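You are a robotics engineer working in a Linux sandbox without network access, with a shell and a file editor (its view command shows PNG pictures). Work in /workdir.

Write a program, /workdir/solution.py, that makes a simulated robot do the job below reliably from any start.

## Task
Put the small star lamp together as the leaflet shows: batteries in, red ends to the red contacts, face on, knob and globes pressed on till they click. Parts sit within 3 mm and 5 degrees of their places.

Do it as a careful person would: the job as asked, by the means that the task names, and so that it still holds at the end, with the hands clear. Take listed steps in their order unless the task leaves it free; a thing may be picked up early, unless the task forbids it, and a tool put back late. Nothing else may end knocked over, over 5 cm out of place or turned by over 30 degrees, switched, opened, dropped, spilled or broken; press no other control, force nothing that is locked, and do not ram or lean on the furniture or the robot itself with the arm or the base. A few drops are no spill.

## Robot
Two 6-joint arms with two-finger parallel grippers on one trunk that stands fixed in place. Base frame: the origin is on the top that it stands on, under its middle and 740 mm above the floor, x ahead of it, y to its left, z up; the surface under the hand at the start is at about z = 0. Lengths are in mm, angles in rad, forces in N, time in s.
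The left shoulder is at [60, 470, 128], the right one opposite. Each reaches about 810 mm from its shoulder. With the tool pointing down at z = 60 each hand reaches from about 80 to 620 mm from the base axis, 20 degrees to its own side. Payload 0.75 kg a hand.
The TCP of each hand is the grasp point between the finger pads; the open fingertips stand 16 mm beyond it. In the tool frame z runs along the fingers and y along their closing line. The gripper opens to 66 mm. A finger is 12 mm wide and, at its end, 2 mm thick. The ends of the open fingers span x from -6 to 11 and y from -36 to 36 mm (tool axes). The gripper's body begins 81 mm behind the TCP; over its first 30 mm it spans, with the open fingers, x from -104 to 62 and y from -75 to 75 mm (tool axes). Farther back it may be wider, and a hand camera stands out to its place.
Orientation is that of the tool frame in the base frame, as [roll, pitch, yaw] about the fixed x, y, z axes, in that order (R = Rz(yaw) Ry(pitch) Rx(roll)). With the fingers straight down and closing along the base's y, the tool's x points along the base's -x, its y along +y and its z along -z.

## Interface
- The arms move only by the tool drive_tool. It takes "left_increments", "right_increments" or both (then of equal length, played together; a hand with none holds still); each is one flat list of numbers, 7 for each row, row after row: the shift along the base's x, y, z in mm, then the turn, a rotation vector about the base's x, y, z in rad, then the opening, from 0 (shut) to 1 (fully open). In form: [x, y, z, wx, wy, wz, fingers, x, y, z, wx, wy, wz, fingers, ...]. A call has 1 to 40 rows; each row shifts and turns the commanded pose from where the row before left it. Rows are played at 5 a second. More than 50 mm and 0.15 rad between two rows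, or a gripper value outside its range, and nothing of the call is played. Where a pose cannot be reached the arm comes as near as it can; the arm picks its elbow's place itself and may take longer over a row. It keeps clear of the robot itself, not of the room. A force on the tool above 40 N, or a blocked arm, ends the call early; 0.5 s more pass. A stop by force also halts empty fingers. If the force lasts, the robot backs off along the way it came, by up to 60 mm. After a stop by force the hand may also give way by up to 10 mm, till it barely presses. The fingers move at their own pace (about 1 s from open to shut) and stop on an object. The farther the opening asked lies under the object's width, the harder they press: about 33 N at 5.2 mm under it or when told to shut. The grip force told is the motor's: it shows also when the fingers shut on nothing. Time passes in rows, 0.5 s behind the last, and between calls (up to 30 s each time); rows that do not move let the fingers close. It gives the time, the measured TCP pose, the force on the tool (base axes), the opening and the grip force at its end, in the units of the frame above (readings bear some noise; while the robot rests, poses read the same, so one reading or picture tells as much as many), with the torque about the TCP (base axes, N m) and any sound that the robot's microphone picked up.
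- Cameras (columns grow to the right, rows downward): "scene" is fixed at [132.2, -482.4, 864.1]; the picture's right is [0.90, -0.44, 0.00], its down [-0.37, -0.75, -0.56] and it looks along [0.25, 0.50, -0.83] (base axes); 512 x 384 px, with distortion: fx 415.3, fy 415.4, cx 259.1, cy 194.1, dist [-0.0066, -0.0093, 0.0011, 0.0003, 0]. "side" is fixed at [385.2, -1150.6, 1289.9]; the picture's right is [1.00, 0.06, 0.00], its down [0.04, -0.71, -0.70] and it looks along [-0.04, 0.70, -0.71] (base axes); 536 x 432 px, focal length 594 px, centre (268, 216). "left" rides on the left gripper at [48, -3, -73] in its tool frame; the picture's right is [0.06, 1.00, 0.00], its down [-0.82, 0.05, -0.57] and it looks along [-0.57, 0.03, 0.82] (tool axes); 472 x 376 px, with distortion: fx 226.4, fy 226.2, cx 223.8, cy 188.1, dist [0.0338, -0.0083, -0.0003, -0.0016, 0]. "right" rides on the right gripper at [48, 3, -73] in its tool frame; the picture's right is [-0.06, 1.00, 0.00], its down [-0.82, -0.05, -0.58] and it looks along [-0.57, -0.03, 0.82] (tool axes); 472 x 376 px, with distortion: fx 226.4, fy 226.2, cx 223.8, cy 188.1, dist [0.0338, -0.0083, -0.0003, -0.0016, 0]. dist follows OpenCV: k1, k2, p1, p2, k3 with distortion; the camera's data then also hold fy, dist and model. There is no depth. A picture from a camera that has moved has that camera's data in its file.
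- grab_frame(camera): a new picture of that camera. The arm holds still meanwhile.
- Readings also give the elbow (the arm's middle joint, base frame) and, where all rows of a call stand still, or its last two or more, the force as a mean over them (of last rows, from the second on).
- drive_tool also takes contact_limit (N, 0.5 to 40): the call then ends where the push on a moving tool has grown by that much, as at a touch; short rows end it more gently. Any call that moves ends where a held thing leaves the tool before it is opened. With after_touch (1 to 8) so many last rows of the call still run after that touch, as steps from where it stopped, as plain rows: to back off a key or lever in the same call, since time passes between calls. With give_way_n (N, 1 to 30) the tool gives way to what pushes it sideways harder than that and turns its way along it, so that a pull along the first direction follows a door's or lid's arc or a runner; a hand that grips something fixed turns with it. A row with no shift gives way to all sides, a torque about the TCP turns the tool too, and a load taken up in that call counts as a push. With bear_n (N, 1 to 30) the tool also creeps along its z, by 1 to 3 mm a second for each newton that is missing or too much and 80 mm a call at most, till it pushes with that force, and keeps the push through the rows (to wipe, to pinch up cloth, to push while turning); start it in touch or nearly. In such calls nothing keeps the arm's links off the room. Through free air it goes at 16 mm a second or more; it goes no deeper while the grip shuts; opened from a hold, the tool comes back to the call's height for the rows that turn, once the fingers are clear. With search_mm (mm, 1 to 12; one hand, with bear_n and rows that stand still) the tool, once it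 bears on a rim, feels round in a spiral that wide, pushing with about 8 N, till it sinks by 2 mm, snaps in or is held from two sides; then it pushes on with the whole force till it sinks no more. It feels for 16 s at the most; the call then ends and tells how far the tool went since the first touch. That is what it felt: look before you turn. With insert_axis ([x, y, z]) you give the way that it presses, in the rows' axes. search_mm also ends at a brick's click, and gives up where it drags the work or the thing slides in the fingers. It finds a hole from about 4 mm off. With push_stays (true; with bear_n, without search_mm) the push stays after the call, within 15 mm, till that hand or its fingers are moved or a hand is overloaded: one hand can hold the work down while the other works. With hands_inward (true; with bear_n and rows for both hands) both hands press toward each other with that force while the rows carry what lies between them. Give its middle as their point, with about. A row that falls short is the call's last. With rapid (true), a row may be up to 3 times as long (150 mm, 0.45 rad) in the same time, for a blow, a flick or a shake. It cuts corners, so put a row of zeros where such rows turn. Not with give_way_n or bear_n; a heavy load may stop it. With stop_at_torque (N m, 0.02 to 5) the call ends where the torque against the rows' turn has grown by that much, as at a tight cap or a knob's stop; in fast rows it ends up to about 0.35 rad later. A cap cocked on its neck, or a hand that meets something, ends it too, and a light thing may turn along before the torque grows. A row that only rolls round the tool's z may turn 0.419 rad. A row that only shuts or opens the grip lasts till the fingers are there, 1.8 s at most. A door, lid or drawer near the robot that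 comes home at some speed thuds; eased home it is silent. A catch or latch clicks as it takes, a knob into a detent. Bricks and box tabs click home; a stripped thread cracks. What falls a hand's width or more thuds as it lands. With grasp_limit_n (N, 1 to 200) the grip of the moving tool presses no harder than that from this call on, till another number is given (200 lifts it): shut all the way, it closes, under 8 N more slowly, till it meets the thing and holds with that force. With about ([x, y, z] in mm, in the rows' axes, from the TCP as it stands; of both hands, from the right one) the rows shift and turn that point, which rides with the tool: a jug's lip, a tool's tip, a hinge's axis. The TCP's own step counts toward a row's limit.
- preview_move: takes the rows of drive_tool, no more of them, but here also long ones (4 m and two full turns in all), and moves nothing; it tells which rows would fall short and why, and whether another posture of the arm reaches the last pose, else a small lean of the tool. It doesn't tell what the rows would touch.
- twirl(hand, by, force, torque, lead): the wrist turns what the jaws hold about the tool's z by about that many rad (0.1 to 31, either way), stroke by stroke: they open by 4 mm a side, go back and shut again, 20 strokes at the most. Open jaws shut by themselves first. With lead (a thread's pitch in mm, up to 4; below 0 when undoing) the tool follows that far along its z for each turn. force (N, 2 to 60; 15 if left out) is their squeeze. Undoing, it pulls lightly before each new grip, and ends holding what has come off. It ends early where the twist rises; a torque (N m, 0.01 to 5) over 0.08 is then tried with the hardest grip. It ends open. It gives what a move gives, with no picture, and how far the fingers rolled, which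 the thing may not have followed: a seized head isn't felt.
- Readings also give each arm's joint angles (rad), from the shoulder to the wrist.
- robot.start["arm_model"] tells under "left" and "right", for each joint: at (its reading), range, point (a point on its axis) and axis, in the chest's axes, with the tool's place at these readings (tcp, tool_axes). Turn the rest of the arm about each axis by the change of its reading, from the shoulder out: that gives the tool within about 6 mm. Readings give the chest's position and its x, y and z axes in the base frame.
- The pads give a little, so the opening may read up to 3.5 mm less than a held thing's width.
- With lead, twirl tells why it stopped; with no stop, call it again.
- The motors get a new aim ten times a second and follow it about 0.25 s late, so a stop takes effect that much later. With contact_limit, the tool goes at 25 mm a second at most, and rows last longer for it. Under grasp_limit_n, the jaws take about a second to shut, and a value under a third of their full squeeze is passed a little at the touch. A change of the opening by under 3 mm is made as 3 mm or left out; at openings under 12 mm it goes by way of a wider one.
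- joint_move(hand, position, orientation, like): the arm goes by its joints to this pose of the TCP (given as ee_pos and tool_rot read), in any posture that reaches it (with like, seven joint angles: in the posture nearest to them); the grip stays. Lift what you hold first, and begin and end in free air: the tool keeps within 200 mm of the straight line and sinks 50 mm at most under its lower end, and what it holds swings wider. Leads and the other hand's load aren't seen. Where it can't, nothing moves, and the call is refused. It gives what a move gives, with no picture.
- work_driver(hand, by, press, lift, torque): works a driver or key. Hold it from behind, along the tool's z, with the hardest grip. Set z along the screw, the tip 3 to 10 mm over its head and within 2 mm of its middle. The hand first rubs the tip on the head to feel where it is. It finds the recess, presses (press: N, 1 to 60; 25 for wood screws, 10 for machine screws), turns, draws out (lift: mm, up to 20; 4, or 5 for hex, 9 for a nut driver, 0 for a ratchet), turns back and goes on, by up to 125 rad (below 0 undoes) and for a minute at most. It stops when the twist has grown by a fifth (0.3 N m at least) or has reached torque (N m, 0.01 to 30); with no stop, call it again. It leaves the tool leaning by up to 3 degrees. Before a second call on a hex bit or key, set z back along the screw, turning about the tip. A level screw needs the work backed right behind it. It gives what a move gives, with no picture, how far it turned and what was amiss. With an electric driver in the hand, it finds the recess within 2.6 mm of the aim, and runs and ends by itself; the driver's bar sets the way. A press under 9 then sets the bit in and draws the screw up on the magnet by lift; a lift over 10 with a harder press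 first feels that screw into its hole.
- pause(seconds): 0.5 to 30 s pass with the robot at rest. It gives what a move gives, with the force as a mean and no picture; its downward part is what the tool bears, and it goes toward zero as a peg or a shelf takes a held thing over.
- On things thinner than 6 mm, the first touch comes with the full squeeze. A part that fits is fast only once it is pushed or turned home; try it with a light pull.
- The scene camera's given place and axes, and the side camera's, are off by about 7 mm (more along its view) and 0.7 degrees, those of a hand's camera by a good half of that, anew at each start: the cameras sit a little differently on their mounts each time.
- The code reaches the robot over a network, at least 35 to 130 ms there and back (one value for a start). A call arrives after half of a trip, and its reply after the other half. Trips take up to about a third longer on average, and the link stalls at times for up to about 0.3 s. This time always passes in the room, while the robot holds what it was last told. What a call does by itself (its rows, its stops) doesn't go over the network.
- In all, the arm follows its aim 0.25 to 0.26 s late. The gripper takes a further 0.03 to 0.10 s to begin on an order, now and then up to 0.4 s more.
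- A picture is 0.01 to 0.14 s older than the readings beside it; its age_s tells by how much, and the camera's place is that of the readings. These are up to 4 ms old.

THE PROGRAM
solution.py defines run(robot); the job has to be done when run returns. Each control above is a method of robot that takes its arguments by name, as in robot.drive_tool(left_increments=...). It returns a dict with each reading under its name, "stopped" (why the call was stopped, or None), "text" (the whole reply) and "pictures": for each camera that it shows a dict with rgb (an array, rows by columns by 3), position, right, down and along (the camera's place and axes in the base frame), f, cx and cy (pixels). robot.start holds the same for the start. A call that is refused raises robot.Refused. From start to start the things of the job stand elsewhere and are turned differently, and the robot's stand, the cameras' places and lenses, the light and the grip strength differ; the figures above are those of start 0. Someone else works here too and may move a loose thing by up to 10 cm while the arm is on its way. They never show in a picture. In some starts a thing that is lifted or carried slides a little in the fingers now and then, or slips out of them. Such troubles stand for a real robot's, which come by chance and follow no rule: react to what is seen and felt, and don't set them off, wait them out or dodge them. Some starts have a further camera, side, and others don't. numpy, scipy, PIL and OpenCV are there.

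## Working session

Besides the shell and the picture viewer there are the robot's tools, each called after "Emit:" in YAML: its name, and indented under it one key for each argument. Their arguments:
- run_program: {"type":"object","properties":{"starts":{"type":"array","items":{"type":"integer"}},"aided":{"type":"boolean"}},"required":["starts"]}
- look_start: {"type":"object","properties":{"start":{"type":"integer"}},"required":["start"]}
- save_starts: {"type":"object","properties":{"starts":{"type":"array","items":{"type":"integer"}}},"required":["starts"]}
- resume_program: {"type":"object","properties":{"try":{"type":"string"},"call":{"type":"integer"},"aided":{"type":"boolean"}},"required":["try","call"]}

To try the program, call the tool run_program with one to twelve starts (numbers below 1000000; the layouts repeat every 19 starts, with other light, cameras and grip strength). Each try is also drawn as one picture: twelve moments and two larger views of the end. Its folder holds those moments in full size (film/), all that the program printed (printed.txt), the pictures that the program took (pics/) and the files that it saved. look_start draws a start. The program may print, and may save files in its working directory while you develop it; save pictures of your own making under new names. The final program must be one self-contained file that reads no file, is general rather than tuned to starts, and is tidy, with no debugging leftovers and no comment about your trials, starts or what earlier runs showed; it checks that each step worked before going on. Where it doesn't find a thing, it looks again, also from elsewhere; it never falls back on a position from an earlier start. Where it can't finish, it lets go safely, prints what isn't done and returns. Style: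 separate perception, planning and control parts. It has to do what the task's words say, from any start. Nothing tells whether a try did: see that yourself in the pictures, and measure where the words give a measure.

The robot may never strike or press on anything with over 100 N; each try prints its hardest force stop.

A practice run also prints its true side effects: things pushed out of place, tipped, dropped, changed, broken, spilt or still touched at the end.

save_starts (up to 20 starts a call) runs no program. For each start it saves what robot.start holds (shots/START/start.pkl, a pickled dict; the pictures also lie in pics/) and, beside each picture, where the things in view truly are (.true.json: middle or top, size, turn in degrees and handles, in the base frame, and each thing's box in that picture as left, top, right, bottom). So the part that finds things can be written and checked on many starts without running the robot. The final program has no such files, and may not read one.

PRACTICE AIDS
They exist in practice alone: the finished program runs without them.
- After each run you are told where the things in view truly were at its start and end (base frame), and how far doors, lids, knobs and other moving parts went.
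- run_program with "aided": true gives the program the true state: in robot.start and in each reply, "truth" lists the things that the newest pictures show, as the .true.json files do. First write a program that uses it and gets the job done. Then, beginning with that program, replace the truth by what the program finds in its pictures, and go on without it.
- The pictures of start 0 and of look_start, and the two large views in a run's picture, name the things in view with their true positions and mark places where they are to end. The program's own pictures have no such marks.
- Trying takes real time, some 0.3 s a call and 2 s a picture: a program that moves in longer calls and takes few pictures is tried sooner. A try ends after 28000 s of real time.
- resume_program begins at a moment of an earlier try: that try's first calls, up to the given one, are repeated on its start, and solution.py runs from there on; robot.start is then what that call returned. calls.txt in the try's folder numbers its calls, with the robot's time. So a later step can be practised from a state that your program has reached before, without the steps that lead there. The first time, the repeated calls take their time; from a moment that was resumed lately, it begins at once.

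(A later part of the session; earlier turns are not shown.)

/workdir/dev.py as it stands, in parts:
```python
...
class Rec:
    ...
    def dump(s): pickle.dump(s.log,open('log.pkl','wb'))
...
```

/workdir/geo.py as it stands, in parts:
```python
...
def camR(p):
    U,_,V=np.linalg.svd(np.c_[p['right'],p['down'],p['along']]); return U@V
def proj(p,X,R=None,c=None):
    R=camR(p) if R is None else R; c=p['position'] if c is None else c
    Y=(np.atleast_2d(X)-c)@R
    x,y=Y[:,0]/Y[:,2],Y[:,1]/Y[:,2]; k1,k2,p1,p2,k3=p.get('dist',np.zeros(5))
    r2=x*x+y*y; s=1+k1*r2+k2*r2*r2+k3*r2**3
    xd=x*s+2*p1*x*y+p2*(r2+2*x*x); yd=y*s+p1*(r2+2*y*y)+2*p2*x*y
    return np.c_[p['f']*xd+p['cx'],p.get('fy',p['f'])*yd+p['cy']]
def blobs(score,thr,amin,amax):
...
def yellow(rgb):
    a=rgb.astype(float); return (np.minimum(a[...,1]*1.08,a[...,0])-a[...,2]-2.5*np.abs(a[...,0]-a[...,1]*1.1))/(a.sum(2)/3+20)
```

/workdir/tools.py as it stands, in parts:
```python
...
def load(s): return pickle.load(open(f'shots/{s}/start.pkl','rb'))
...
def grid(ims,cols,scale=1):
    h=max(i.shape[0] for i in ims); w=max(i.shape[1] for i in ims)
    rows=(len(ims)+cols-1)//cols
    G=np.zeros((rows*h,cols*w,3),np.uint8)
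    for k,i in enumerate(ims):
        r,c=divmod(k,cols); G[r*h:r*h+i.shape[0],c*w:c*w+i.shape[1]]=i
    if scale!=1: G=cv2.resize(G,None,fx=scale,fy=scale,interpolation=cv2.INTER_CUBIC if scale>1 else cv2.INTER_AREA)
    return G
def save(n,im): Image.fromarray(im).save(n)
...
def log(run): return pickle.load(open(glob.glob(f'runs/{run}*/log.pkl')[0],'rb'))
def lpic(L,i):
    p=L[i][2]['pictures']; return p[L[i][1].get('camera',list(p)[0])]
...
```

View /workdir/v/a.png

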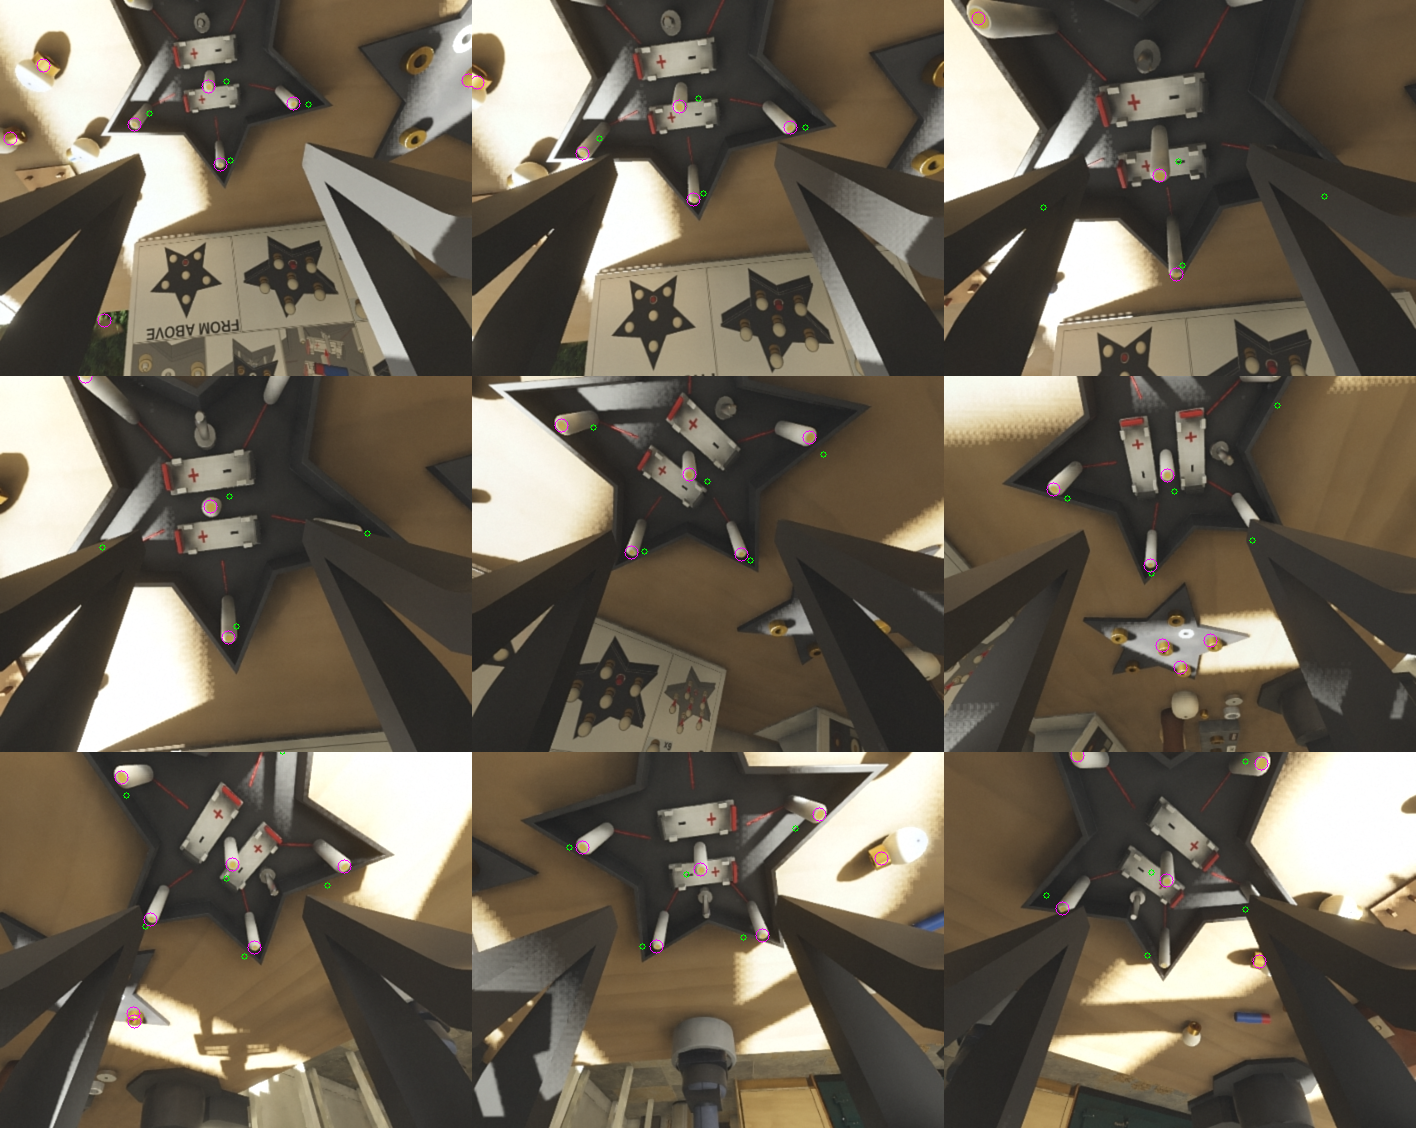

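```bash
cd /workdir; cat > ba1.py <<'EOF'
from geo import *
import itertools
L=log('004')
C=np.array([303,-30,0])
def pts(g):
    r,hx,hy,hz,hy2=g
    return np.array([[0,0,58]]+[[r*np.cos(a),r*np.sin(a),58] for a in np.radians(np.arange(5)*72)]+[[s*hx,-hy,hz] for s in(-1,1)]+[[s*hx,hy2,hz] for s in(-1,1)])+C
g0=np.array([76,21,12,5,12.])
views=[]
for i,(n,kw,r) in enumerate(L):
    if n!='grab_frame' or kw['camera']!='right': continue
    p=lpic(L,i); a=p['rgb'].astype(float)
    Y=blobs(yellow(a),0.38,4,400)
    red=(a[...,0]-a[...,1]*1.25)/(a.sum(2)/3+20); Rb=blobs(red,0.25,5,200)
    g=a.sum(2)/3; bh=cv2.morphologyEx(g,cv2.MORPH_BLACKHAT,np.ones((7,7)))/(ndi.maximum_filter(g,7)+10)*(red<0.05); M=blobs(bh,0.35,3,60)
    best=None
    P=pts(g0)
    for yaw in range(-8,9,2):
      for dx in range(-20,21,3):
        for dy in range(-20,21,3):
            Q=(P-C)@Rot.from_rotvec([0,0,np.radians(yaw)]).as_matrix().T+C+[dx,dy,0]
            u=proj(p,Q[:6]); d=np.linalg.norm(u[:,None]-Y[None,:,:2],axis=2).min(1)
            s=np.minimum(d,12).sum()
            if best is None or s<best[0]: best=(s,Q)
    u=proj(p,best[1]); obs=[]
    for k in range(10):
        B=Y if k<6 else Rb if k<8 else M
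        if not len(B): continue
        d=np.linalg.norm(B[:,:2]-u[k],axis=1)
        if d.min()<9: obs.append((k,B[d.argmin(),:2]))
    if len(obs)>=5: views.append((i,p,obs))
print(len(views))
def pose(p,x): return Rot.from_rotvec(x[:3]).as_matrix()@camR(p),p['position']+x[3:]
def res(x):
    P=pts(x[:5]); out=[]
    for j,(i,p,obs) in enumerate(views):
        d=x[5+6*j:11+6*j]; R,c=pose(p,d)
        out.append((proj(p,P[[k for k,_ in obs]],R,c)-[u for _,u in obs]).ravel()); out.append(d/[.3,.3,.3,30,30,30])
    return np.concatenate(out)
x=np.r_[g0,np.zeros(6*len(views))]
s=least_squares(res,x,x_scale=np.r_[np.ones(5),np.tile([.01]*3+[1]*3,len(views))],loss='soft_l1',f_scale=2)
s=least_squares(res,s.x,x_scale=np.r_[np.ones(5),np.tile([.01]*3+[1]*3,len(views))],loss='cauchy',f_scale=.5)
print(s.x[:5],np.median(np.abs(s.fun)))
out={}
for j,(i,p,obs) in enumerate(views):
    d=s.x[5+6*j:11+6*j]; print(i,len(obs),np.degrees(d[:3]),d[3:]); out[i]=pose(p,d)
pickle.dump(out,open('ba1.pkl','wb'))
EOF
python3 ba1.py
```

```text
37
[79.45 21.96 12.15  7.57 11.96] 0.06782520144055582
3 8 [ 3.15 -0.57 -3.14] [-5.34  6.28  3.82]
5 8 [ 3.09 -0.69 -3.2 ] [-5.61  7.05  0.88]
7 6 [ 3.15 -0.78 -3.36] [-6.87  7.34 -1.78]
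9 6 [ 1.79 -0.99 -3.82] [-6.09  6.47 -1.36]
11 6 [ 3.7  -0.01 -2.5 ] [-8.01  8.94 -1.93]
13 9 [ 2.92 -0.31 -3.32] [-7.6   5.63 -0.13]
15 8 [ 3.07 -0.49 -3.46] [-8.    5.12 -3.6 ]
17 8 [ 3.27 -1.58 -3.42] [-7.78  4.75  0.56]
19 9 [ 3.75  0.6  -2.85] [-7.98  6.36 -1.72]
21 7 [ 2.75 -0.05 -3.32] [-7.29  2.89 -0.58]
23 6 [ 2.85 -0.2  -3.43] [-7.66  2.08 -3.53]
25 6 [ 2.68 -0.93 -2.9 ] [-7.4   1.28 -3.98]
27 7 [ 2.21  0.31 -3.86] [-6.12  2.59 -1.89]
29 9 [ 2.35 -0.07 -3.31] [-5.16  1.02  0.03]
31 8 [ 2.44 -0.1  -3.34] [-4.63  0.79 -2.56]
33 6 [ 3.12 -0.33 -2.63] [-5.72  0.75 -3.08]
35 6 [ 1.26 -0.05 -4.1 ] [-4.36  0.26 -2.91]
37 9 [ 2.15 -0.47 -3.28] [-3.22  1.05  1.23]
39 7 [ 2.   -0.5  -3.39] [-2.66  1.97 -0.94]
41 7 [ 3.11  0.09 -2.71] [-4.14  1.79 -0.59]
43 6 [ 1.   -0.86 -3.59] [-2.74  0.48 -2.22]
45 7 [ 2.26 -0.8  -3.12] [-1.49  3.14  2.54]
49 7 [ 2.93 -0.06 -3.1 ] [-2.49  3.16  2.48]
53 8 [ 2.55 -0.28 -3.18] [-5.54  1.06 -0.59]
55 6 [ 2.49 -0.26 -3.32] [-5.51  0.78 -3.19]
57 6 [ 3.27 -0.42 -2.47] [-5.85  0.33 -3.1 ]
59 6 [ 1.53 -0.16 -3.79] [-4.52  0.61 -2.75]
61 9 [ 2.94 -0.43 -3.32] [-7.41  4.31 -0.27]
63 8 [ 2.78 -0.68 -3.54] [-8.83  4.85 -4.02]
65 9 [ 3.6  -2.12 -3.32] [-6.11  7.47  3.43]
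67 7 [ 3.78  0.3  -3.09] [-8.56  5.84 -2.51]
69 9 [ 2.66 -0.79 -3.34] [-3.82  7.29  2.81]
71 7 [ 2.6  -0.79 -3.51] [-3.84  8.23  0.24]
73 6 [ 1.39 -0.75 -4.15] [-2.19  6.9   0.48]
77 9 [ 2.47 -0.8  -3.35] [-1.71  5.64  3.58]
79 7 [ 2.4  -0.8  -3.32] [-1.83  6.52  1.18]
81 8 [ 2.12 -0.21 -3.98] [-0.33  4.58  3.23]
```

```bash
cd /workdir; cat > ba2.py <<'EOF'
from geo import *
L=log('004'); poses=pickle.load(open('ba1.pkl','rb'))
C=np.array([303,-30,0])
def star(R,r,z):
    a=np.radians(np.arange(10)*36); q=np.where(np.arange(10)%2,r,R); return np.c_[q*np.cos(a),q*np.sin(a),np.full(10,z)]
def ortho(i,z,half=135,res=0.25,c=(0,0)):
    p=lpic(L,i); R,cc=poses[i]; g=np.arange(-half,half,res); X,Y=np.meshgrid(g+c[0],g+c[1],indexing='ij')
    u=proj(p,np.c_[X.ravel(),Y.ravel(),np.full(X.size,z)]+C,R,cc).reshape(*X.shape,2).astype(np.float32)
    return cv2.remap(p['rgb'],u[...,0],u[...,1],cv2.INTER_CUBIC)
if __name__=='__main__':
    ims=[]
    ids=[3,5,13,21,29,37,45,69,77]
    for z in [20,24,28,32]:
        S=np.stack([ortho(i,z,res=0.4) for i in ids]).astype(float); S[S.sum(3)==0]=np.nan
        m=np.nan_to_num(np.nanmedian(S,0)); ims.append((255*(m/255)**.6).astype(np.uint8))
    save('v/a.png',grid(ims,2))
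EOF
python3 ba2.py 2>/dev/null
```

```text
(no output)
```

View /workdir/v/a.png

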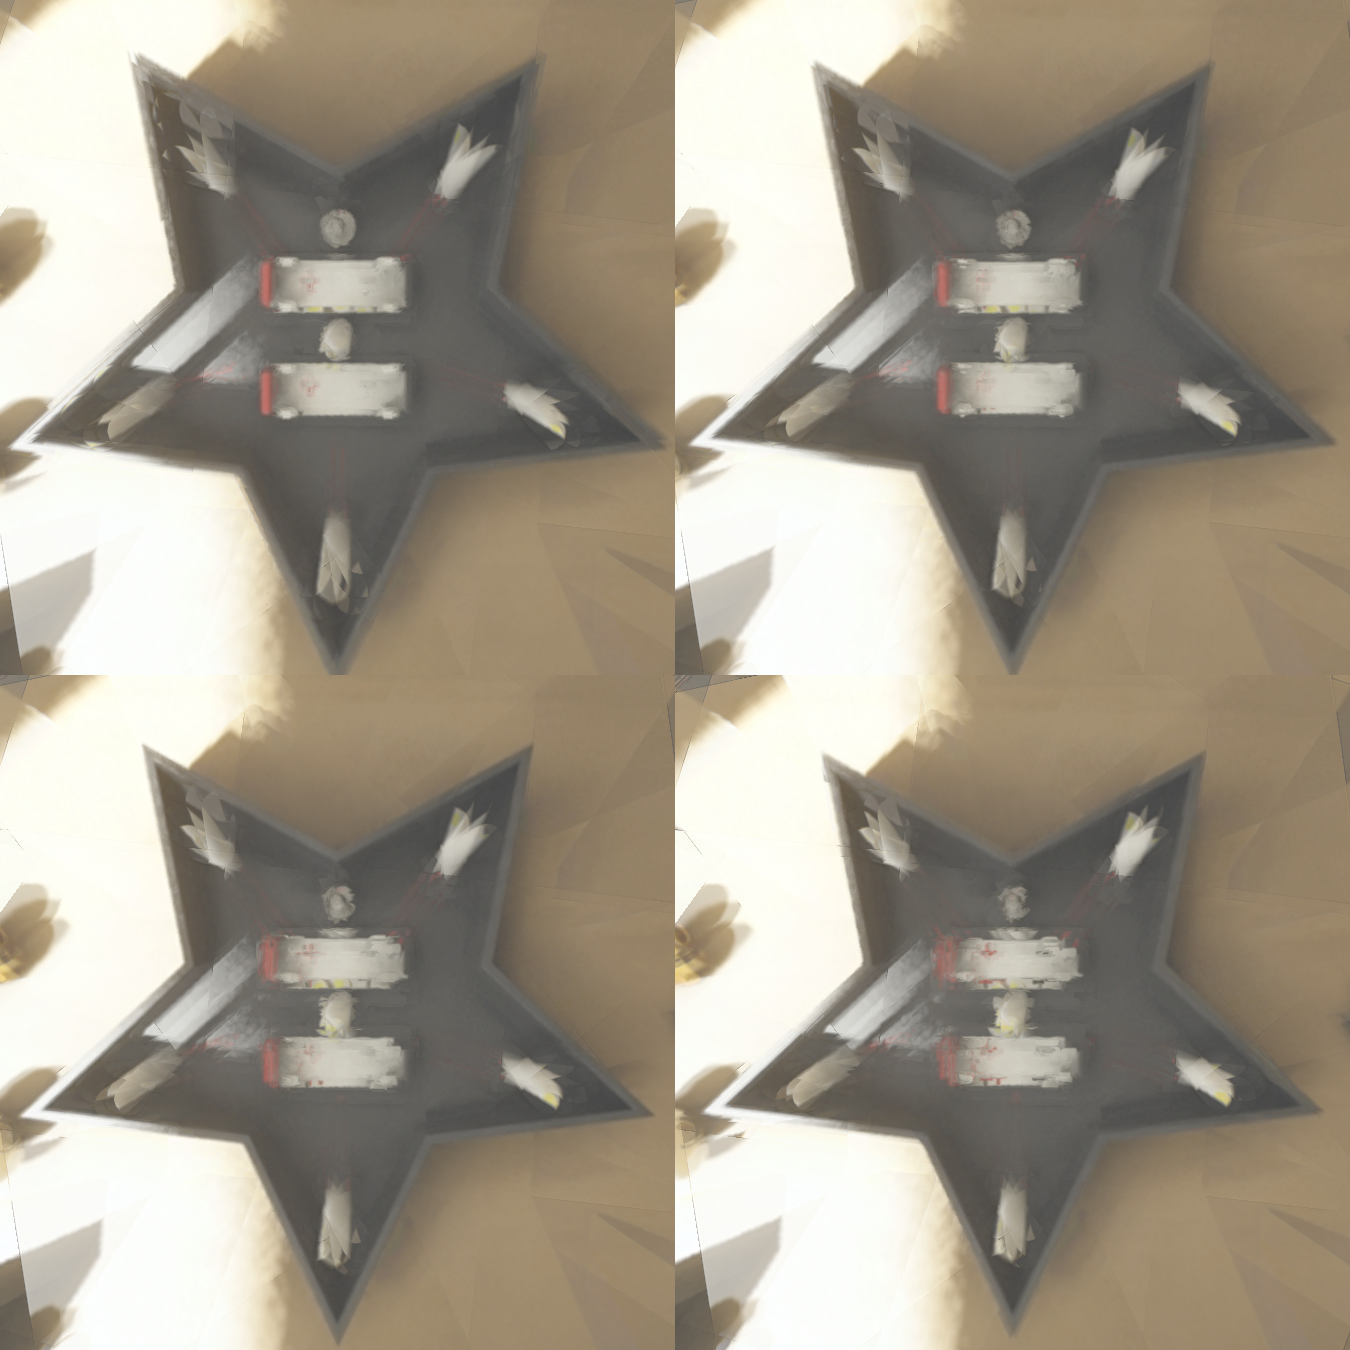

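```bash
cd /workdir; cat > ba3.py <<'EOF'
from geo import *
from ba2 import star
import scipy.sparse as sp
L=log('004'); poses=pickle.load(open('ba1.pkl','rb'))
C=np.array([303,-30,0])
names='R r H rp hx hy hz bw bl bz pr'.split()
g0=np.array([130,65,29,79.4,22,12,7.5,10.5,29,7.5,4.75])
def seg(a,b,t):
    t=np.asarray(t)[:,None]; return a+(b-a)*t,np.tile((b-a)/np.linalg.norm(b-a),(len(t),1))
def model(g,cam):
    R,r,H,rp,hx,hy,hz,bw,bl,bz,pr=g; cam=cam-C
    P=[];T=[];K=[]
    def add(pt,k): P.append(pt[0]);T.append(pt[1]);K.extend([k]*len(pt[0]))
    S=star(R,r,0)
    for i in range(10):
        a,b=S[i],S[(i+1)%10]; n=np.cross(b-a,[0,0,1])
        z=0 if n@(cam0-C-a)>0 else H
        add(seg(a+[0,0,z],b+[0,0,z],np.linspace(.06,.94,14)),0 if z else 1)
    posts=np.array([[0,0,0]]+[[rp*np.cos(a),rp*np.sin(a),0] for a in np.radians(np.arange(5)*72)])
    for q in posts:
        d=(cam-q)[:2]; D=np.linalg.norm(d); a=np.arctan2(d[1],d[0]); b=np.arccos(min(pr/D,1))
        for s in(-1,1):
            e=q+[pr*np.cos(a+s*b),pr*np.sin(a+s*b),0]
            add(seg(e+[0,0,25],e+[0,0,52],np.linspace(0,1,4)),2)
    pts=np.r_[posts+[0,0,58],[[s*hx,-hy,hz] for s in(-1,1)],[[s*hx,hy,hz] for s in(-1,1)]]
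    return np.concatenate(P)+C,np.concatenate(T),np.array(K),pts+C
fm=np.median(np.stack([lpic(L,i)['rgb'] for i in poses]).std(0),2)
mask=np.zeros((376,472),np.uint8)
cv2.fillPoly(mask,[np.array([[0,197],[141,150],[150,172],[82,376],[0,376]]),np.array([[303,139],[472,178],[472,376],[385,376],[298,165]])],1)
views=[]
for i,(R,c) in poses.items():
    p=lpic(L,i); a=p['rgb'].astype(np.float32)
    Y=blobs(yellow(a),0.38,4,400)
    red=(a[...,0]-a[...,1]*1.25)/(a.sum(2)/3+20); Rb=blobs(red,0.25,5,200)
    g=a.sum(2)/3; bh=cv2.morphologyEx(g,cv2.MORPH_BLACKHAT,np.ones((7,7)))/(ndi.maximum_filter(g,7)+10)*(red<0.05); M=blobs(bh,0.35,3,60)
    views.append(dict(i=i,p=p,R=R,c=c,B=[Y]*6+[Rb]*2+[M]*2,img=cv2.GaussianBlur(a,(0,0),.6)))
g=g0.copy()
for it,reach in enumerate([4,3,2,2,1.5]):
    for v in views:
        cam0=v['c']; v['cam0']=cam0
        P,T,K,pts=model(g,v['c']); u=proj(v['p'],P,v['R'],v['c']); t=proj(v['p'],P+T*.1,v['R'],v['c'])-u; t/=np.linalg.norm(t,axis=1)[:,None]; n=np.c_[t[:,1],-t[:,0]]
        s=np.arange(-reach-.5,reach+.6,.25); q=(u[:,None]+n[:,None]*s[None,:,None])
        prof=sum(np.stack([ndi.map_coordinates(v['img'][...,ch],[(q+k*t[:,None])[...,1],(q+k*t[:,None])[...,0]],order=1) for ch in range(3)],-1) for k in(-1,0,1))/3
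        gr=np.linalg.norm(prof[:,4:]-prof[:,:-4],axis=2); sm=s[2:-2]; j=gr.argmax(1); ok=(j>0)&(j<len(sm)-1)&(gr.max(1)>6)
        w=np.clip(gr-0.7*gr.max(1)[:,None],0,None); off=(w*sm).sum(1)/(w.sum(1)+1e-9)
        ui=np.round(u).astype(int); ins=(ui[:,0]>4)&(ui[:,0]<467)&(ui[:,1]>4)&(ui[:,1]<371)
        ok&=ins; ok[ins]&=mask[ui[ins,1],ui[ins,0]]==0
        v['ok']=ok; v['q']=(u+n*off[:,None])[ok]; v['n']=n[ok]; v['K']=K[ok]
        up=proj(v['p'],pts,v['R'],v['c']); v['k']=[];v['u']=[]
        for k in range(10):
            B=v['B'][k]
            if len(B):
                d=np.linalg.norm(B[:,:2]-up[k],axis=1)
                if d.min()<reach and 6<up[k,1] : v['k'].append(k); v['u'].append(B[d.argmin(),:2])
    def rv(v,g,d):
        global cam0; cam0=v['cam0']
        R=Rot.from_rotvec(d[:3]).as_matrix()@v['R']; c=v['c']+d[3:]
        P,T,K,pts=model(g,c)
        return np.r_[((proj(v['p'],P[v['ok']],R,c)-v['q'])*v['n']).sum(1),2*(proj(v['p'],pts[v['k']],R,c)-np.array(v['u']).reshape(-1,2)).ravel()]
    G=len(g); N=G+6*len(views)
    for inner in range(4):
        A=np.zeros((N,N)); b=np.zeros(N); allr=[]
        for j,v in enumerate(views):
            x=np.r_[g,np.zeros(6)]; f=lambda x: rv(v,x[:G],x[G:]); r0=f(x); e=np.r_[np.full(G,1e-2),[1e-4]*3,[1e-2]*3]
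            J=np.stack([(f(x+np.eye(G+6)[k]*e[k])-r0)/e[k] for k in range(G+6)],1); w=1/(1+(r0/(reach/4))**2)
            idx=np.r_[np.arange(G),G+6*j+np.arange(6)]; A[np.ix_(idx,idx)]+=J.T@(J*w[:,None]); b[idx]-=J.T@(w*r0); allr.append(r0)
        A[np.arange(G),np.arange(G)]+=1e-2
        d=np.linalg.solve(A,b); g=g+d[:G]
        for j,v in enumerate(views):
            e=d[G+6*j:G+6*j+6]; v['R']=Rot.from_rotvec(e[:3]).as_matrix()@v['R']; v['c']=v['c']+e[3:]
    print(dict(zip(names,np.round(g,2).tolist())),np.median(np.abs(np.concatenate(allr))))
pickle.dump({v['i']:(v['R'],v['c']) for v in views},open('ba3.pkl','wb'))
EOF
python3 ba3.py
```

```text
{'R': 127.56, 'r': 61.91, 'H': 29.44, 'rp': 76.15, 'hx': 21.05, 'hy': 11.57, 'hz': 9.71, 'bw': 10.5, 'bl': 29.0, 'bz': 7.5, 'pr': 4.89} 0.16022225283963876
{'R': 127.57, 'r': 61.73, 'H': 29.59, 'rp': 76.01, 'hx': 21.01, 'hy': 11.55, 'hz': 9.8, 'bw': 10.5, 'bl': 29.0, 'bz': 7.5, 'pr': 4.88} 0.13749435133293697
{'R': 127.71, 'r': 61.79, 'H': 29.57, 'rp': 76.07, 'hx': 21.03, 'hy': 11.56, 'hz': 9.77, 'bw': 10.5, 'bl': 29.0, 'bz': 7.5, 'pr': 4.89} 0.12937785760991663
{'R': 127.72, 'r': 61.78, 'H': 29.57, 'rp': 76.06, 'hx': 21.03, 'hy': 11.56, 'hz': 9.77, 'bw': 10.5, 'bl': 29.0, 'bz': 7.5, 'pr': 4.89} 0.12754797417753044
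{'R': 127.72, 'r': 61.79, 'H': 29.56, 'rp': 76.07, 'hx': 21.03, 'hy': 11.56, 'hz': 9.78, 'bw': 10.5, 'bl': 29.0, 'bz': 7.5, 'pr': 4.89} 0.12553828723571012
```

```bash
cd /workdir; cat > kin.py <<'EOF'
from geo import *
J6=[0,1,3,4,5,6]
class Kin:
    def __init__(s,start,side):
        m=start['arm_model'][side]; s.q0=np.array(m['at'])[J6]; s.pt=np.array(m['point'])[J6]+[0,0,128]; s.ax=np.array(m['axis'])[J6]; s.ax/=np.linalg.norm(s.ax,axis=1)[:,None]
        s.tcp=np.array(m['tcp'])+[0,0,128]; U,_,V=np.linalg.svd(np.array(m['tool_axes']).T); s.R0=U@V; s.range=np.array(m['range'])[J6]
    def fk(s,q,full=False):
        R=np.eye(3); t=np.zeros(3); ax=[];pt=[]
        for i in range(6):
            ax.append(R@s.ax[i]); pt.append(R@s.pt[i]+t)
            Q=Rot.from_rotvec(s.ax[i]*(q[i]-s.q0[i])).as_matrix(); t=t+R@(s.pt[i]-Q@s.pt[i]); R=R@Q
        p=R@s.tcp+t
        if full: return p,R@s.R0,np.array(ax),np.array(pt)
        return p,R@s.R0
    def jac(s,q):
        p,R,ax,pt=s.fk(q,True); return np.r_[np.cross(ax,p-pt).T,ax.T]
    def ik(s,p,R,q):
        q=np.array(q,float)
        for i in range(30):
            a,B=s.fk(q); e=np.r_[p-a,Rot.from_matrix(R@B.T).as_rotvec()]
            if np.abs(e).max()<1e-6: break
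            q+=np.linalg.solve(s.jac(q),e)
        return q
def state(r,side): return np.array(r[side+'_ee_pos']),Rot.from_euler('xyz',r[side+'_tool_rot']).as_matrix(),np.array(r[side+'_joint angles'])[J6]
EOF
cat > k1.py <<'EOF'
from kin import *
L=log('004'); poses=pickle.load(open('ba3.pkl','rb'))
K=Kin(L[0][2],'right')
print(K.fk(np.zeros(6),True))
for i in list(poses)[:12]:
    p,R,q=state(L[i-1][2],'right'); a,B=K.fk(q); pc=lpic(L,i)
    print(i,q,a-p,np.degrees(Rot.from_matrix(B@R.T).as_rotvec()),R.T@(pc['position']-p),np.degrees(Rot.from_matrix(R.T@camR(pc)).as_rotvec()), L[i-1][2]['chest position'])
D=[]
for i in poses:
    p,R,q=state(L[i-1][2],'right'); pc=lpic(L,i); q=K.ik(p,R,q)
    r=L[i-1][2]; tau=K.jac(q).T@np.r_[np.array(r['right_mean force'])/1000,r['right_moment']] if 'right_mean force' in r else np.zeros(6)
    qp=state(L[i-3][2] if L[i-2][0]=='grab_frame' else L[i-2][2],'right')[2]
    D.append((q,R.T@(pc['position']-p),R.T@camR(pc),poses[i],np.sign(q-qp)*np.minimum(abs(q-qp)/.02,1)))
def gravtorque(q):
    p,R,ax,pt=K.fk(q,True); coms=[(pt[1]+pt[2])/2,(pt[2]+pt[4])/2,(pt[4]+p)/2]; ms=[.8,.7,.9]; first=[1,2,4]
    return np.array([sum(m*9.81*np.cross((c-pt[j])/1000,[0,0,-1])@ax[j] for c,m,f in zip(coms,ms,[1,3,5]) if j<=f) for j in range(6)])
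def res(x,use):
    out=[]
    for q,tc,Rc,(Rt,ct),sg in D:
        dq=x[:6]+use[0]*x[15:21]*gravtorque(q)+use[1]*x[21:27]*sg
        p,R=K.fk(q+np.radians(dq)); Z=Rot.from_rotvec([0,0,np.radians(x[14])]).as_matrix()
        c=p+R@(tc+x[6:9]); Rr=R@Rot.from_rotvec(np.radians(x[9:12])).as_matrix()@Rc
        c=Z@(c-[303,-30,0])+[303,-30,0]+[x[12],x[13],0]; Rr=Z@Rr
        out.append(np.r_[c-ct,np.degrees(Rot.from_matrix(Rr@Rt.T).as_rotvec())*3])
    return np.r_[np.concatenate(out),x[:6]/10,x[6:9]/15,x[9:12]/1.5,x[12:15]/1,x[15:]/3]
for use in [(0,0),(1,0),(0,1),(1,1)]:
    s=least_squares(res,np.zeros(27),args=(use,)); r=s.fun[:6*len(D)].reshape(-1,6)
    print(use,'dq',s.x[:6],'cam',s.x[6:12],'case',s.x[12:15],'sag',s.x[15:21],'back',s.x[21:],'\n rms',r.std(0)/[1,1,1,3,3,3])
EOF
python3 k1.py
```

```text
(array([ 119.67, -469.95,  927.83]), array([[ 1., -0., -0.],
       [ 0.,  1.,  0.],
       [ 0., -0.,  1.]]), array([[ 0.,  0.,  1.],
       [ 0.,  1.,  0.],
       [ 0.,  1.,  0.],
       [ 0.,  0.,  1.],
       [-0.,  1., -0.],
       [ 0.,  0.,  1.]]), array([[  60.  , -470.  ,   80.  ],
       [  60.  , -470.  ,  128.  ],
       [ 119.58, -470.04,  428.06],
       [ 119.59, -470.05,  628.04],
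       [ 119.65, -469.99,  728.09],
       [ 119.7 , -470.  ,  832.81]]))
3 [ 1.05  0.57  0.83 -0.01  1.74  1.05] [ 0.27 -0.34  0.56] [-0.07 -0.05 -0.  ] [ 48.31   2.9  -72.43] [-26.75 -28.69  90.1 ] [-0.0, -0.1, 128.0]
5 [ 1.05  0.57  1.04 -0.    1.55  1.05] [0.12 0.07 0.26] [0.1  0.11 0.05] [ 48.22   2.55 -72.51] [-26.76 -28.57  90.12] [-0.0, -0.1, 128.0]
7 [ 1.07  0.56  1.26 -0.01  1.34  1.07] [-0.28 -0.15 -0.03] [-0.08 -0.   -0.  ] [ 48.35   2.64 -72.65] [-26.74 -28.63  90.11] [-0.0, -0.1, 128.0]
9 [0.92 0.78 0.85 0.28 1.74 0.94] [ 0.19 -0.15 -0.18] [ 0.03  0.08 -0.07] [ 47.96   2.6  -72.39] [-26.76 -28.56  90.27] [-0.0, -0.1, 128.0]
11 [ 1.23  0.46  1.47 -0.36  1.14  1.36] [-0.2   0.27  0.27] [ 0.02 -0.04  0.07] [ 48.44   2.51 -72.56] [-26.77 -28.67  90.09] [-0.0, -0.1, 128.0]
13 [1.04 0.55 1.04 0.01 1.56 0.26] [-0.58 -0.06  0.39] [-0.02  0.03  0.09] [ 48.18   2.87 -72.56] [-26.73 -28.5   90.13] [-0.0, -0.1, 128.0]
15 [1.04 0.55 1.29 0.01 1.32 0.26] [ 0.44 -0.01 -0.35] [-0.04 -0.02 -0.1 ] [ 48.13   3.03 -72.3 ] [-26.68 -28.56  90.21] [-0.0, -0.1, 128.0]
17 [1.01 1.03 0.36 0.09 2.07 0.25] [-0.6   0.06  0.06] [-0.06 -0.02  0.04] [ 47.95   2.9  -71.7 ] [-26.62 -28.61  90.25] [-0.0, -0.1, 128.0]
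19 [ 1.1   0.29  1.75 -0.15  0.77  0.4 ] [ 0.04 -0.3  -0.11] [-0.01  0.09 -0.09] [ 48.53   2.96 -72.99] [-26.7  -28.47  90.18] [-0.0, -0.1, 128.0]
21 [ 1.04  0.54  1.07  0.03  1.54 -0.53] [ 0.24 -0.43 -0.24] [-0.    0.03 -0.02] [ 48.04   3.55 -72.51] [-26.8  -28.44  90.18] [-0.0, -0.1, 128.0]
23 [ 1.03  0.53  1.3   0.03  1.31 -0.55] [ 0.46  0.05 -0.02] [ 0.02 -0.05 -0.04] [ 48.05   3.09 -72.48] [-26.71 -28.41  90.23] [-0.0, -0.1, 128.0]
25 [ 1.1   0.95  0.52 -0.13  1.98 -0.5 ] [ 0.01 -0.33 -0.86] [-0.07  0.16 -0.07] [ 47.73   3.35 -72.44] [-26.85 -28.43  90.2 ] [-0.0, -0.1, 128.0]
(0, 0) dq [ 0.49 -0.72  0.81  0.83 -2.65  2.91] cam [-0.32  0.19  7.31 -0.36 -0.26  0.04] case [-0.76 -1.16 -0.75] sag [0. 0. 0. 0. 0. 0.] back [0. 0. 0. 0. 0. 0.] 
 rms [0.52 0.62 1.08 0.24 0.18 0.08]
(1, 0) dq [ 0.5  -0.47 -3.61  0.83 -2.65  2.94] cam [-0.27  0.18  7.07 -0.37 -0.23  0.02] case [-0.94 -1.48 -0.74] sag [-0.   -0.02  1.21  0.48 -0.24  0.  ] back [0. 0. 0. 0. 0. 0.] 
 rms [0.42 0.6  0.97 0.21 0.17 0.07]
(0, 1) dq [ 0.49 -0.8   0.89  0.82 -2.64  2.93] cam [-0.33  0.18  7.67 -0.36 -0.26  0.02] case [-0.63 -0.93 -0.74] sag [ 0. -0.  0.  0.  0. -0.] back [ 0.03 -0.02 -0.02 -0.01 -0.    0.05] 
 rms [0.48 0.6  1.07 0.24 0.18 0.07]
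(1, 1) dq [ 0.5  -0.62 -3.51  0.83 -2.64  2.96] cam [-0.29  0.18  7.4  -0.37 -0.23  0.02] case [-0.82 -1.27 -0.73] sag [-0.   -0.01  1.2   0.7  -0.25  0.  ] back [ 0.02 -0.01 -0.02  0.07 -0.02  0.03] 
 rms [0.41 0.59 0.97 0.2  0.17 0.07]
```

```bash
cd /workdir; cat > k2.py <<'EOF'
from kin import *
L=log('004'); poses=pickle.load(open('ba3.pkl','rb'))
K=Kin(L[0][2],'right')
M=[]
for i in poses:
    p,R,q=state(L[i-1][2],'right'); pc=lpic(L,i); M.append(np.r_[R.T@(pc['position']-p),Rot.from_matrix(R.T@camR(pc)).as_rotvec()])
tc=np.mean(M,0)[:3]; Rc=Rot.from_rotvec(np.mean(M,0)[3:]).as_matrix(); print(tc,np.std(M,0),Rc)
D=[]
for i in poses:
    p,R,q=state(L[i-1][2],'right'); pc=lpic(L,i); R=camR(pc)@Rc.T; p=pc['position']-R@tc; q=K.ik(p,R,q)
    qp=state(L[i-3][2] if L[i-2][0]=='grab_frame' else L[i-2][2],'right')[2]
    D.append((i,q,poses[i],np.sign(q-qp)*np.minimum(abs(q-qp)/.02,1)))
def gravtorque(q):
    p,R,ax,pt=K.fk(q,True); coms=[(pt[1]+pt[2])/2,(pt[2]+pt[4])/2,(pt[4]+p)/2]; ms=[.8,.7,.9]
    return np.array([sum(m*9.81*np.cross((c-pt[j])/1000,[0,0,-1])@ax[j] for c,m,f in zip(coms,ms,[1,3,5]) if j<=f) for j in range(6)])
G=[gravtorque(d[1]) for d in D]; qm=np.mean([d[1] for d in D],0)
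def res(x,use):
    out=[]
    for (i,q,(Rt,ct),sg),g in zip(D,G):
        dq=x[:6]+use[0]*x[15:21]*g+use[1]*x[21:27]*sg+use[2]*x[27:33]*(q-qm)
        p,R=K.fk(q+np.radians(dq)); Z=Rot.from_rotvec(np.radians([use[4]*x[34],use[4]*x[35],x[14]])).as_matrix()
        c=p+R@(tc+x[6:9]); Rr=R@Rot.from_rotvec(np.radians(x[9:12])).as_matrix()@Rc
        c=Z@(c-[303,-30,0])*(1+use[5]*x[36]/100)+[303,-30,0]+[x[12],x[13],use[3]*x[33]]; Rr=Z@Rr
        out.append(np.r_[c-ct,np.degrees(Rot.from_matrix(Rr@Rt.T).as_rotvec())*3])
    return np.r_[np.concatenate(out),x[:6]/10,x[6:9]/15,x[9:12]/1.5,x[12:15]/3,x[15:]/10]
for use in [(0,0,0,0,0,0),(0,0,0,1,0,0),(0,0,0,1,1,0),(0,0,0,0,0,1),(1,0,0,1,0,0),(0,1,0,1,0,0),(0,0,1,1,0,0),(1,1,1,1,1,1)]:
    s=least_squares(res,np.zeros(37),args=(use,),loss='soft_l1',f_scale=.5); r=s.fun[:6*len(D)].reshape(-1,6)
    print(use,'dq',s.x[:6],'cam',s.x[6:12],'case',s.x[12:15],s.x[33:],'sag',s.x[15:21],'back',s.x[21:27],'gain',s.x[27:33],'\n rms',r.std(0)/[1,1,1,3,3,3],np.median(abs(r),0))
    if use==(0,0,0,1,0,0):
        for d,rr in zip(D,r): print(d[0],d[1],rr/[1,1,1,3,3,3])
EOF
python3 k2.py
```

```text
[ 47.83   2.97 -72.53] [0.47 0.37 0.5  0.   0.   0.  ] [[-0.06 -0.82 -0.57]
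 [ 1.   -0.05 -0.03]
 [ 0.   -0.57  0.82]]
(0, 0, 0, 0, 0, 0) dq [ 0.61 -0.14  0.06  0.82 -2.45  2.94] cam [-0.35  0.11  6.34 -0.35 -0.22  0.06] case [-1.12 -3.65 -0.83] [0. 0. 0. 0.] sag [0. 0. 0. 0. 0. 0.] back [0. 0. 0. 0. 0. 0.] gain [0. 0. 0. 0. 0. 0.] 
 rms [0.4  0.63 1.22 0.24 0.18 0.06] [0.14 0.19 0.14 0.14 0.12 0.11]
(0, 0, 0, 1, 0, 0) dq [ 0.59 -0.27  0.05  0.82 -2.32  2.95] cam [-0.34  0.13  5.86 -0.35 -0.21  0.06] case [-1.08 -3.24 -0.81] [-1.6  0.   0.   0. ] sag [0. 0. 0. 0. 0. 0.] back [0. 0. 0. 0. 0. 0.] gain [0. 0. 0. 0. 0. 0.] 
 rms [0.39 0.61 1.19 0.25 0.18 0.05] [0.16 0.16 0.19 0.13 0.11 0.09]
3 [ 1.05  0.57  0.84 -0.01  1.74  1.05] [-0.26  0.5  -0.4  -0.11 -0.07  0.02]
5 [ 1.05  0.57  1.04 -0.01  1.55  1.05] [-0.41  0.14  0.05 -0.05 -0.08  0.  ]
7 [ 1.07  0.56  1.26 -0.01  1.34  1.07] [-0.   -0.15 -0.08  0.06 -0.08  0.04]
9 [0.92 0.77 0.85 0.27 1.74 0.94] [ 0.1   0.31  0.39  0.1  -0.08  0.04]
11 [ 1.23  0.46  1.47 -0.37  1.14  1.36] [ 0.24 -0.21 -0.2   0.04  0.02 -0.08]
13 [1.04 0.55 1.04 0.01 1.56 0.26] [0.25 0.03 0.15 0.01 0.02 0.04]
15 [1.04 0.55 1.29 0.01 1.32 0.26] [ 0.1   0.09 -0.01 -0.04  0.04  0.01]
17 [1.01 1.03 0.37 0.09 2.06 0.25] [-0.06 -0.79 -3.57 -0.67  0.45  0.1 ]
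19 [ 1.1   0.29  1.75 -0.15  0.77  0.4 ] [ 0.06 -0.45 -0.21  0.01  0.07 -0.01]
21 [ 1.04  0.54  1.07  0.03  1.54 -0.53] [0.31 0.1  0.36 0.02 0.16 0.04]
23 [ 1.03  0.53  1.3   0.03  1.32 -0.55] [ 0.13  0.19  0.1  -0.02  0.07 -0.03]
25 [ 1.1   0.95  0.52 -0.14  1.98 -0.5 ] [ 0.34  0.55  0.28  0.07 -0.05  0.08]
27 [ 0.92  0.34  1.67  0.31  0.89 -0.82] [-0.17  0.13 -0.06 -0.04  0.02 -0.12]
29 [ 1.03  0.56  1.03  0.03  1.59 -1.32] [-0.29  0.17  0.22  0.03 -0.07  0.01]
31 [ 1.01  0.58  1.2   0.03  1.39 -1.35] [-0.2   0.12  0.11  0.   -0.03 -0.  ]
33 [ 1.18  0.7   0.98 -0.28  1.62 -1.17] [ 0.05  0.03  0.09  0.08 -0.03  0.01]
35 [ 0.84  0.58  1.3   0.39  1.31 -1.62] [-0.07  0.2   0.14 -0.01 -0.03 -0.05]
37 [ 1.04  0.59  0.98  0.02  1.63 -2.1 ] [-0.16  0.06  0.24  0.02 -0.02  0.01]
39 [ 1.02  0.64  1.1   0.02  1.45 -2.12] [ 0.21 -0.03  0.2  -0.04 -0.01  0.01]
41 [ 1.19  0.49  1.37 -0.31  1.23 -1.86] [ 0.04  0.01 -0.14 -0.1   0.03 -0.03]
43 [ 0.89  0.9   0.68  0.29  1.83 -2.21] [0.5  0.77 0.54 0.01 0.02 0.01]
45 [ 1.05  0.62  0.96 -0.    1.64 -2.87] [ 0.14 -0.54 -0.16  0.11  0.04 -0.01]
49 [ 1.1   0.36  1.58 -0.14  0.95 -2.77] [ 0.1  -0.43  0.01  0.04 -0.02 -0.08]
53 [ 1.07  0.59  1.01 -0.06  1.61 -1.29] [-0.23 -0.17  0.31  0.04 -0.04  0.03]
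55 [ 1.05  0.58  1.22 -0.06  1.4  -1.3 ] [ 0.12 -0.08  0.06  0.04  0.    0.02]
57 [ 1.22  0.69  1.01 -0.36  1.65 -1.13] [-0.   -0.11 -0.03  0.05  0.    0.03]
59 [ 0.88  0.55  1.32  0.29  1.31 -1.55] [ 0.   -0.16  0.2   0.04 -0.04 -0.06]
61 [1.04 0.58 1.   0.03 1.64 0.25] [-0.03  0.24  0.19 -0.03  0.08  0.01]
63 [1.04 0.58 1.25 0.03 1.41 0.25] [ 0.24  0.08 -0.12  0.05 -0.05 -0.01]
65 [1.01 1.08 0.27 0.11 2.16 0.26] [-2.04 -3.26 -6.26 -1.32  0.94  0.1 ]
67 [ 1.1   0.3   1.74 -0.12  0.83  0.38] [-0.18  0.06 -0.53 -0.05 -0.02 -0.07]
69 [1.05 0.49 1.15 0.01 1.5  1.82] [-0.24  0.06 -0.31 -0.01 -0.1  -0.04]
71 [1.07 0.54 1.27 0.02 1.32 1.84] [-0.27  0.16 -0.03 -0.06 -0.11 -0.06]
73 [0.88 0.5  1.38 0.38 1.27 1.56] [ 0.08 -0.2   0.31  0.09 -0.05 -0.06]
77 [ 1.06  0.52  1.13 -0.    1.5   2.62] [-0.09  0.16 -0.52 -0.1  -0.01  0.05]
79 [ 1.06  0.57  1.22 -0.    1.33  2.63] [ 0.16  0.1  -0.07 -0.06 -0.01  0.02]
81 [0.96 0.32 1.67 0.26 0.89 2.4 ] [ 0.17 -0.35 -0.03 -0.03 -0.07 -0.05]
(0, 0, 0, 1, 1, 0) dq [ 0.65 -0.11  0.04  0.69 -2.32  2.95] cam [-0.34  0.13  5.87 -0.35 -0.21  0.06] case [-1.07 -2.86 -0.89] [-0.26  0.2   0.05  0.  ] sag [-0. -0. -0. -0. -0.  0.] back [ 0. -0.  0. -0.  0. -0.] gain [ 0.  0.  0. -0.  0.  0.] 
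 rms [0.39 0.59 1.19 0.25 0.18 0.03] [0.12 0.14 0.15 0.14 0.13 0.09]
(0, 0, 0, 0, 0, 1) dq [ 0.61 -0.14  0.06  0.82 -2.45  2.94] cam [-0.31  0.12  6.23 -0.35 -0.21  0.06] case [-1.11 -3.63 -0.83] [ 0.    0.    0.   -0.07] sag [0. 0. 0. 0. 0. 0.] back [0. 0. 0. 0. 0. 0.] gain [0. 0. 0. 0. 0. 0.] 
 rms [0.4  0.63 1.21 0.24 0.18 0.06] [0.14 0.18 0.15 0.14 0.12 0.11]
(1, 0, 0, 1, 0, 0) dq [ 0.59 -0.38 -0.68  0.82 -2.33  2.95] cam [-0.32  0.13  5.95 -0.35 -0.21  0.06] case [-1.07 -3.08 -0.8 ] [-1.58  0.    0.    0.  ] sag [ 0.    0.01  0.22  0.09 -0.05  0.03] back [-0.  0.  0.  0.  0.  0.] gain [0. 0. 0. 0. 0. 0.] 
 rms [0.39 0.6  1.15 0.24 0.18 0.05] [0.15 0.14 0.15 0.15 0.15 0.1 ]
(0, 1, 0, 1, 0, 0) dq [ 0.59 -0.29  0.08  0.82 -2.33  2.95] cam [-0.33  0.13  5.84 -0.35 -0.21  0.06] case [-1.07 -3.14 -0.81] [-1.66  0.    0.    0.  ] sag [-0. -0. -0. -0.  0.  0.] back [-0.   -0.   -0.02 -0.   -0.01  0.  ] gain [0. 0. 0. 0. 0. 0.] 
 rms [0.39 0.59 1.19 0.25 0.18 0.05] [0.17 0.15 0.16 0.13 0.12 0.1 ]
(0, 0, 1, 1, 0, 0) dq [ 0.57 -0.38  0.17  0.82 -2.33  2.95] cam [-0.33  0.13  5.98 -0.35 -0.21  0.06] case [-1.03 -2.79 -0.79] [-1.87  0.    0.    0.  ] sag [ 0. -0. -0. -0.  0.  0.] back [-0. -0. -0.  0.  0.  0.] gain [ 0.07 -0.12 -0.14 -0.06 -0.12  0.01] 
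 rms [0.38 0.57 1.17 0.24 0.18 0.05] [0.15 0.16 0.15 0.15 0.15 0.09]
(1, 1, 1, 1, 1, 1) dq [ 0.59 -6.23  1.47  0.66 -2.11  2.94] cam [-1.09  0.09  8.65 -0.35 -0.21  0.06] case [-0.27 -0.28 -0.84] [-0.1   0.51 -0.11  1.38] sag [-0.    0.76 -0.3  -0.4  -0.69  0.03] back [-0.   -0.03 -0.09  0.01 -0.04 -0.03] gain [ 0.4  -2.99 -0.04 -0.66 -0.54  0.02] 
 rms [0.41 0.57 0.62 0.17 0.13 0.04] [0.12 0.2  0.14 0.13 0.13 0.08]
```

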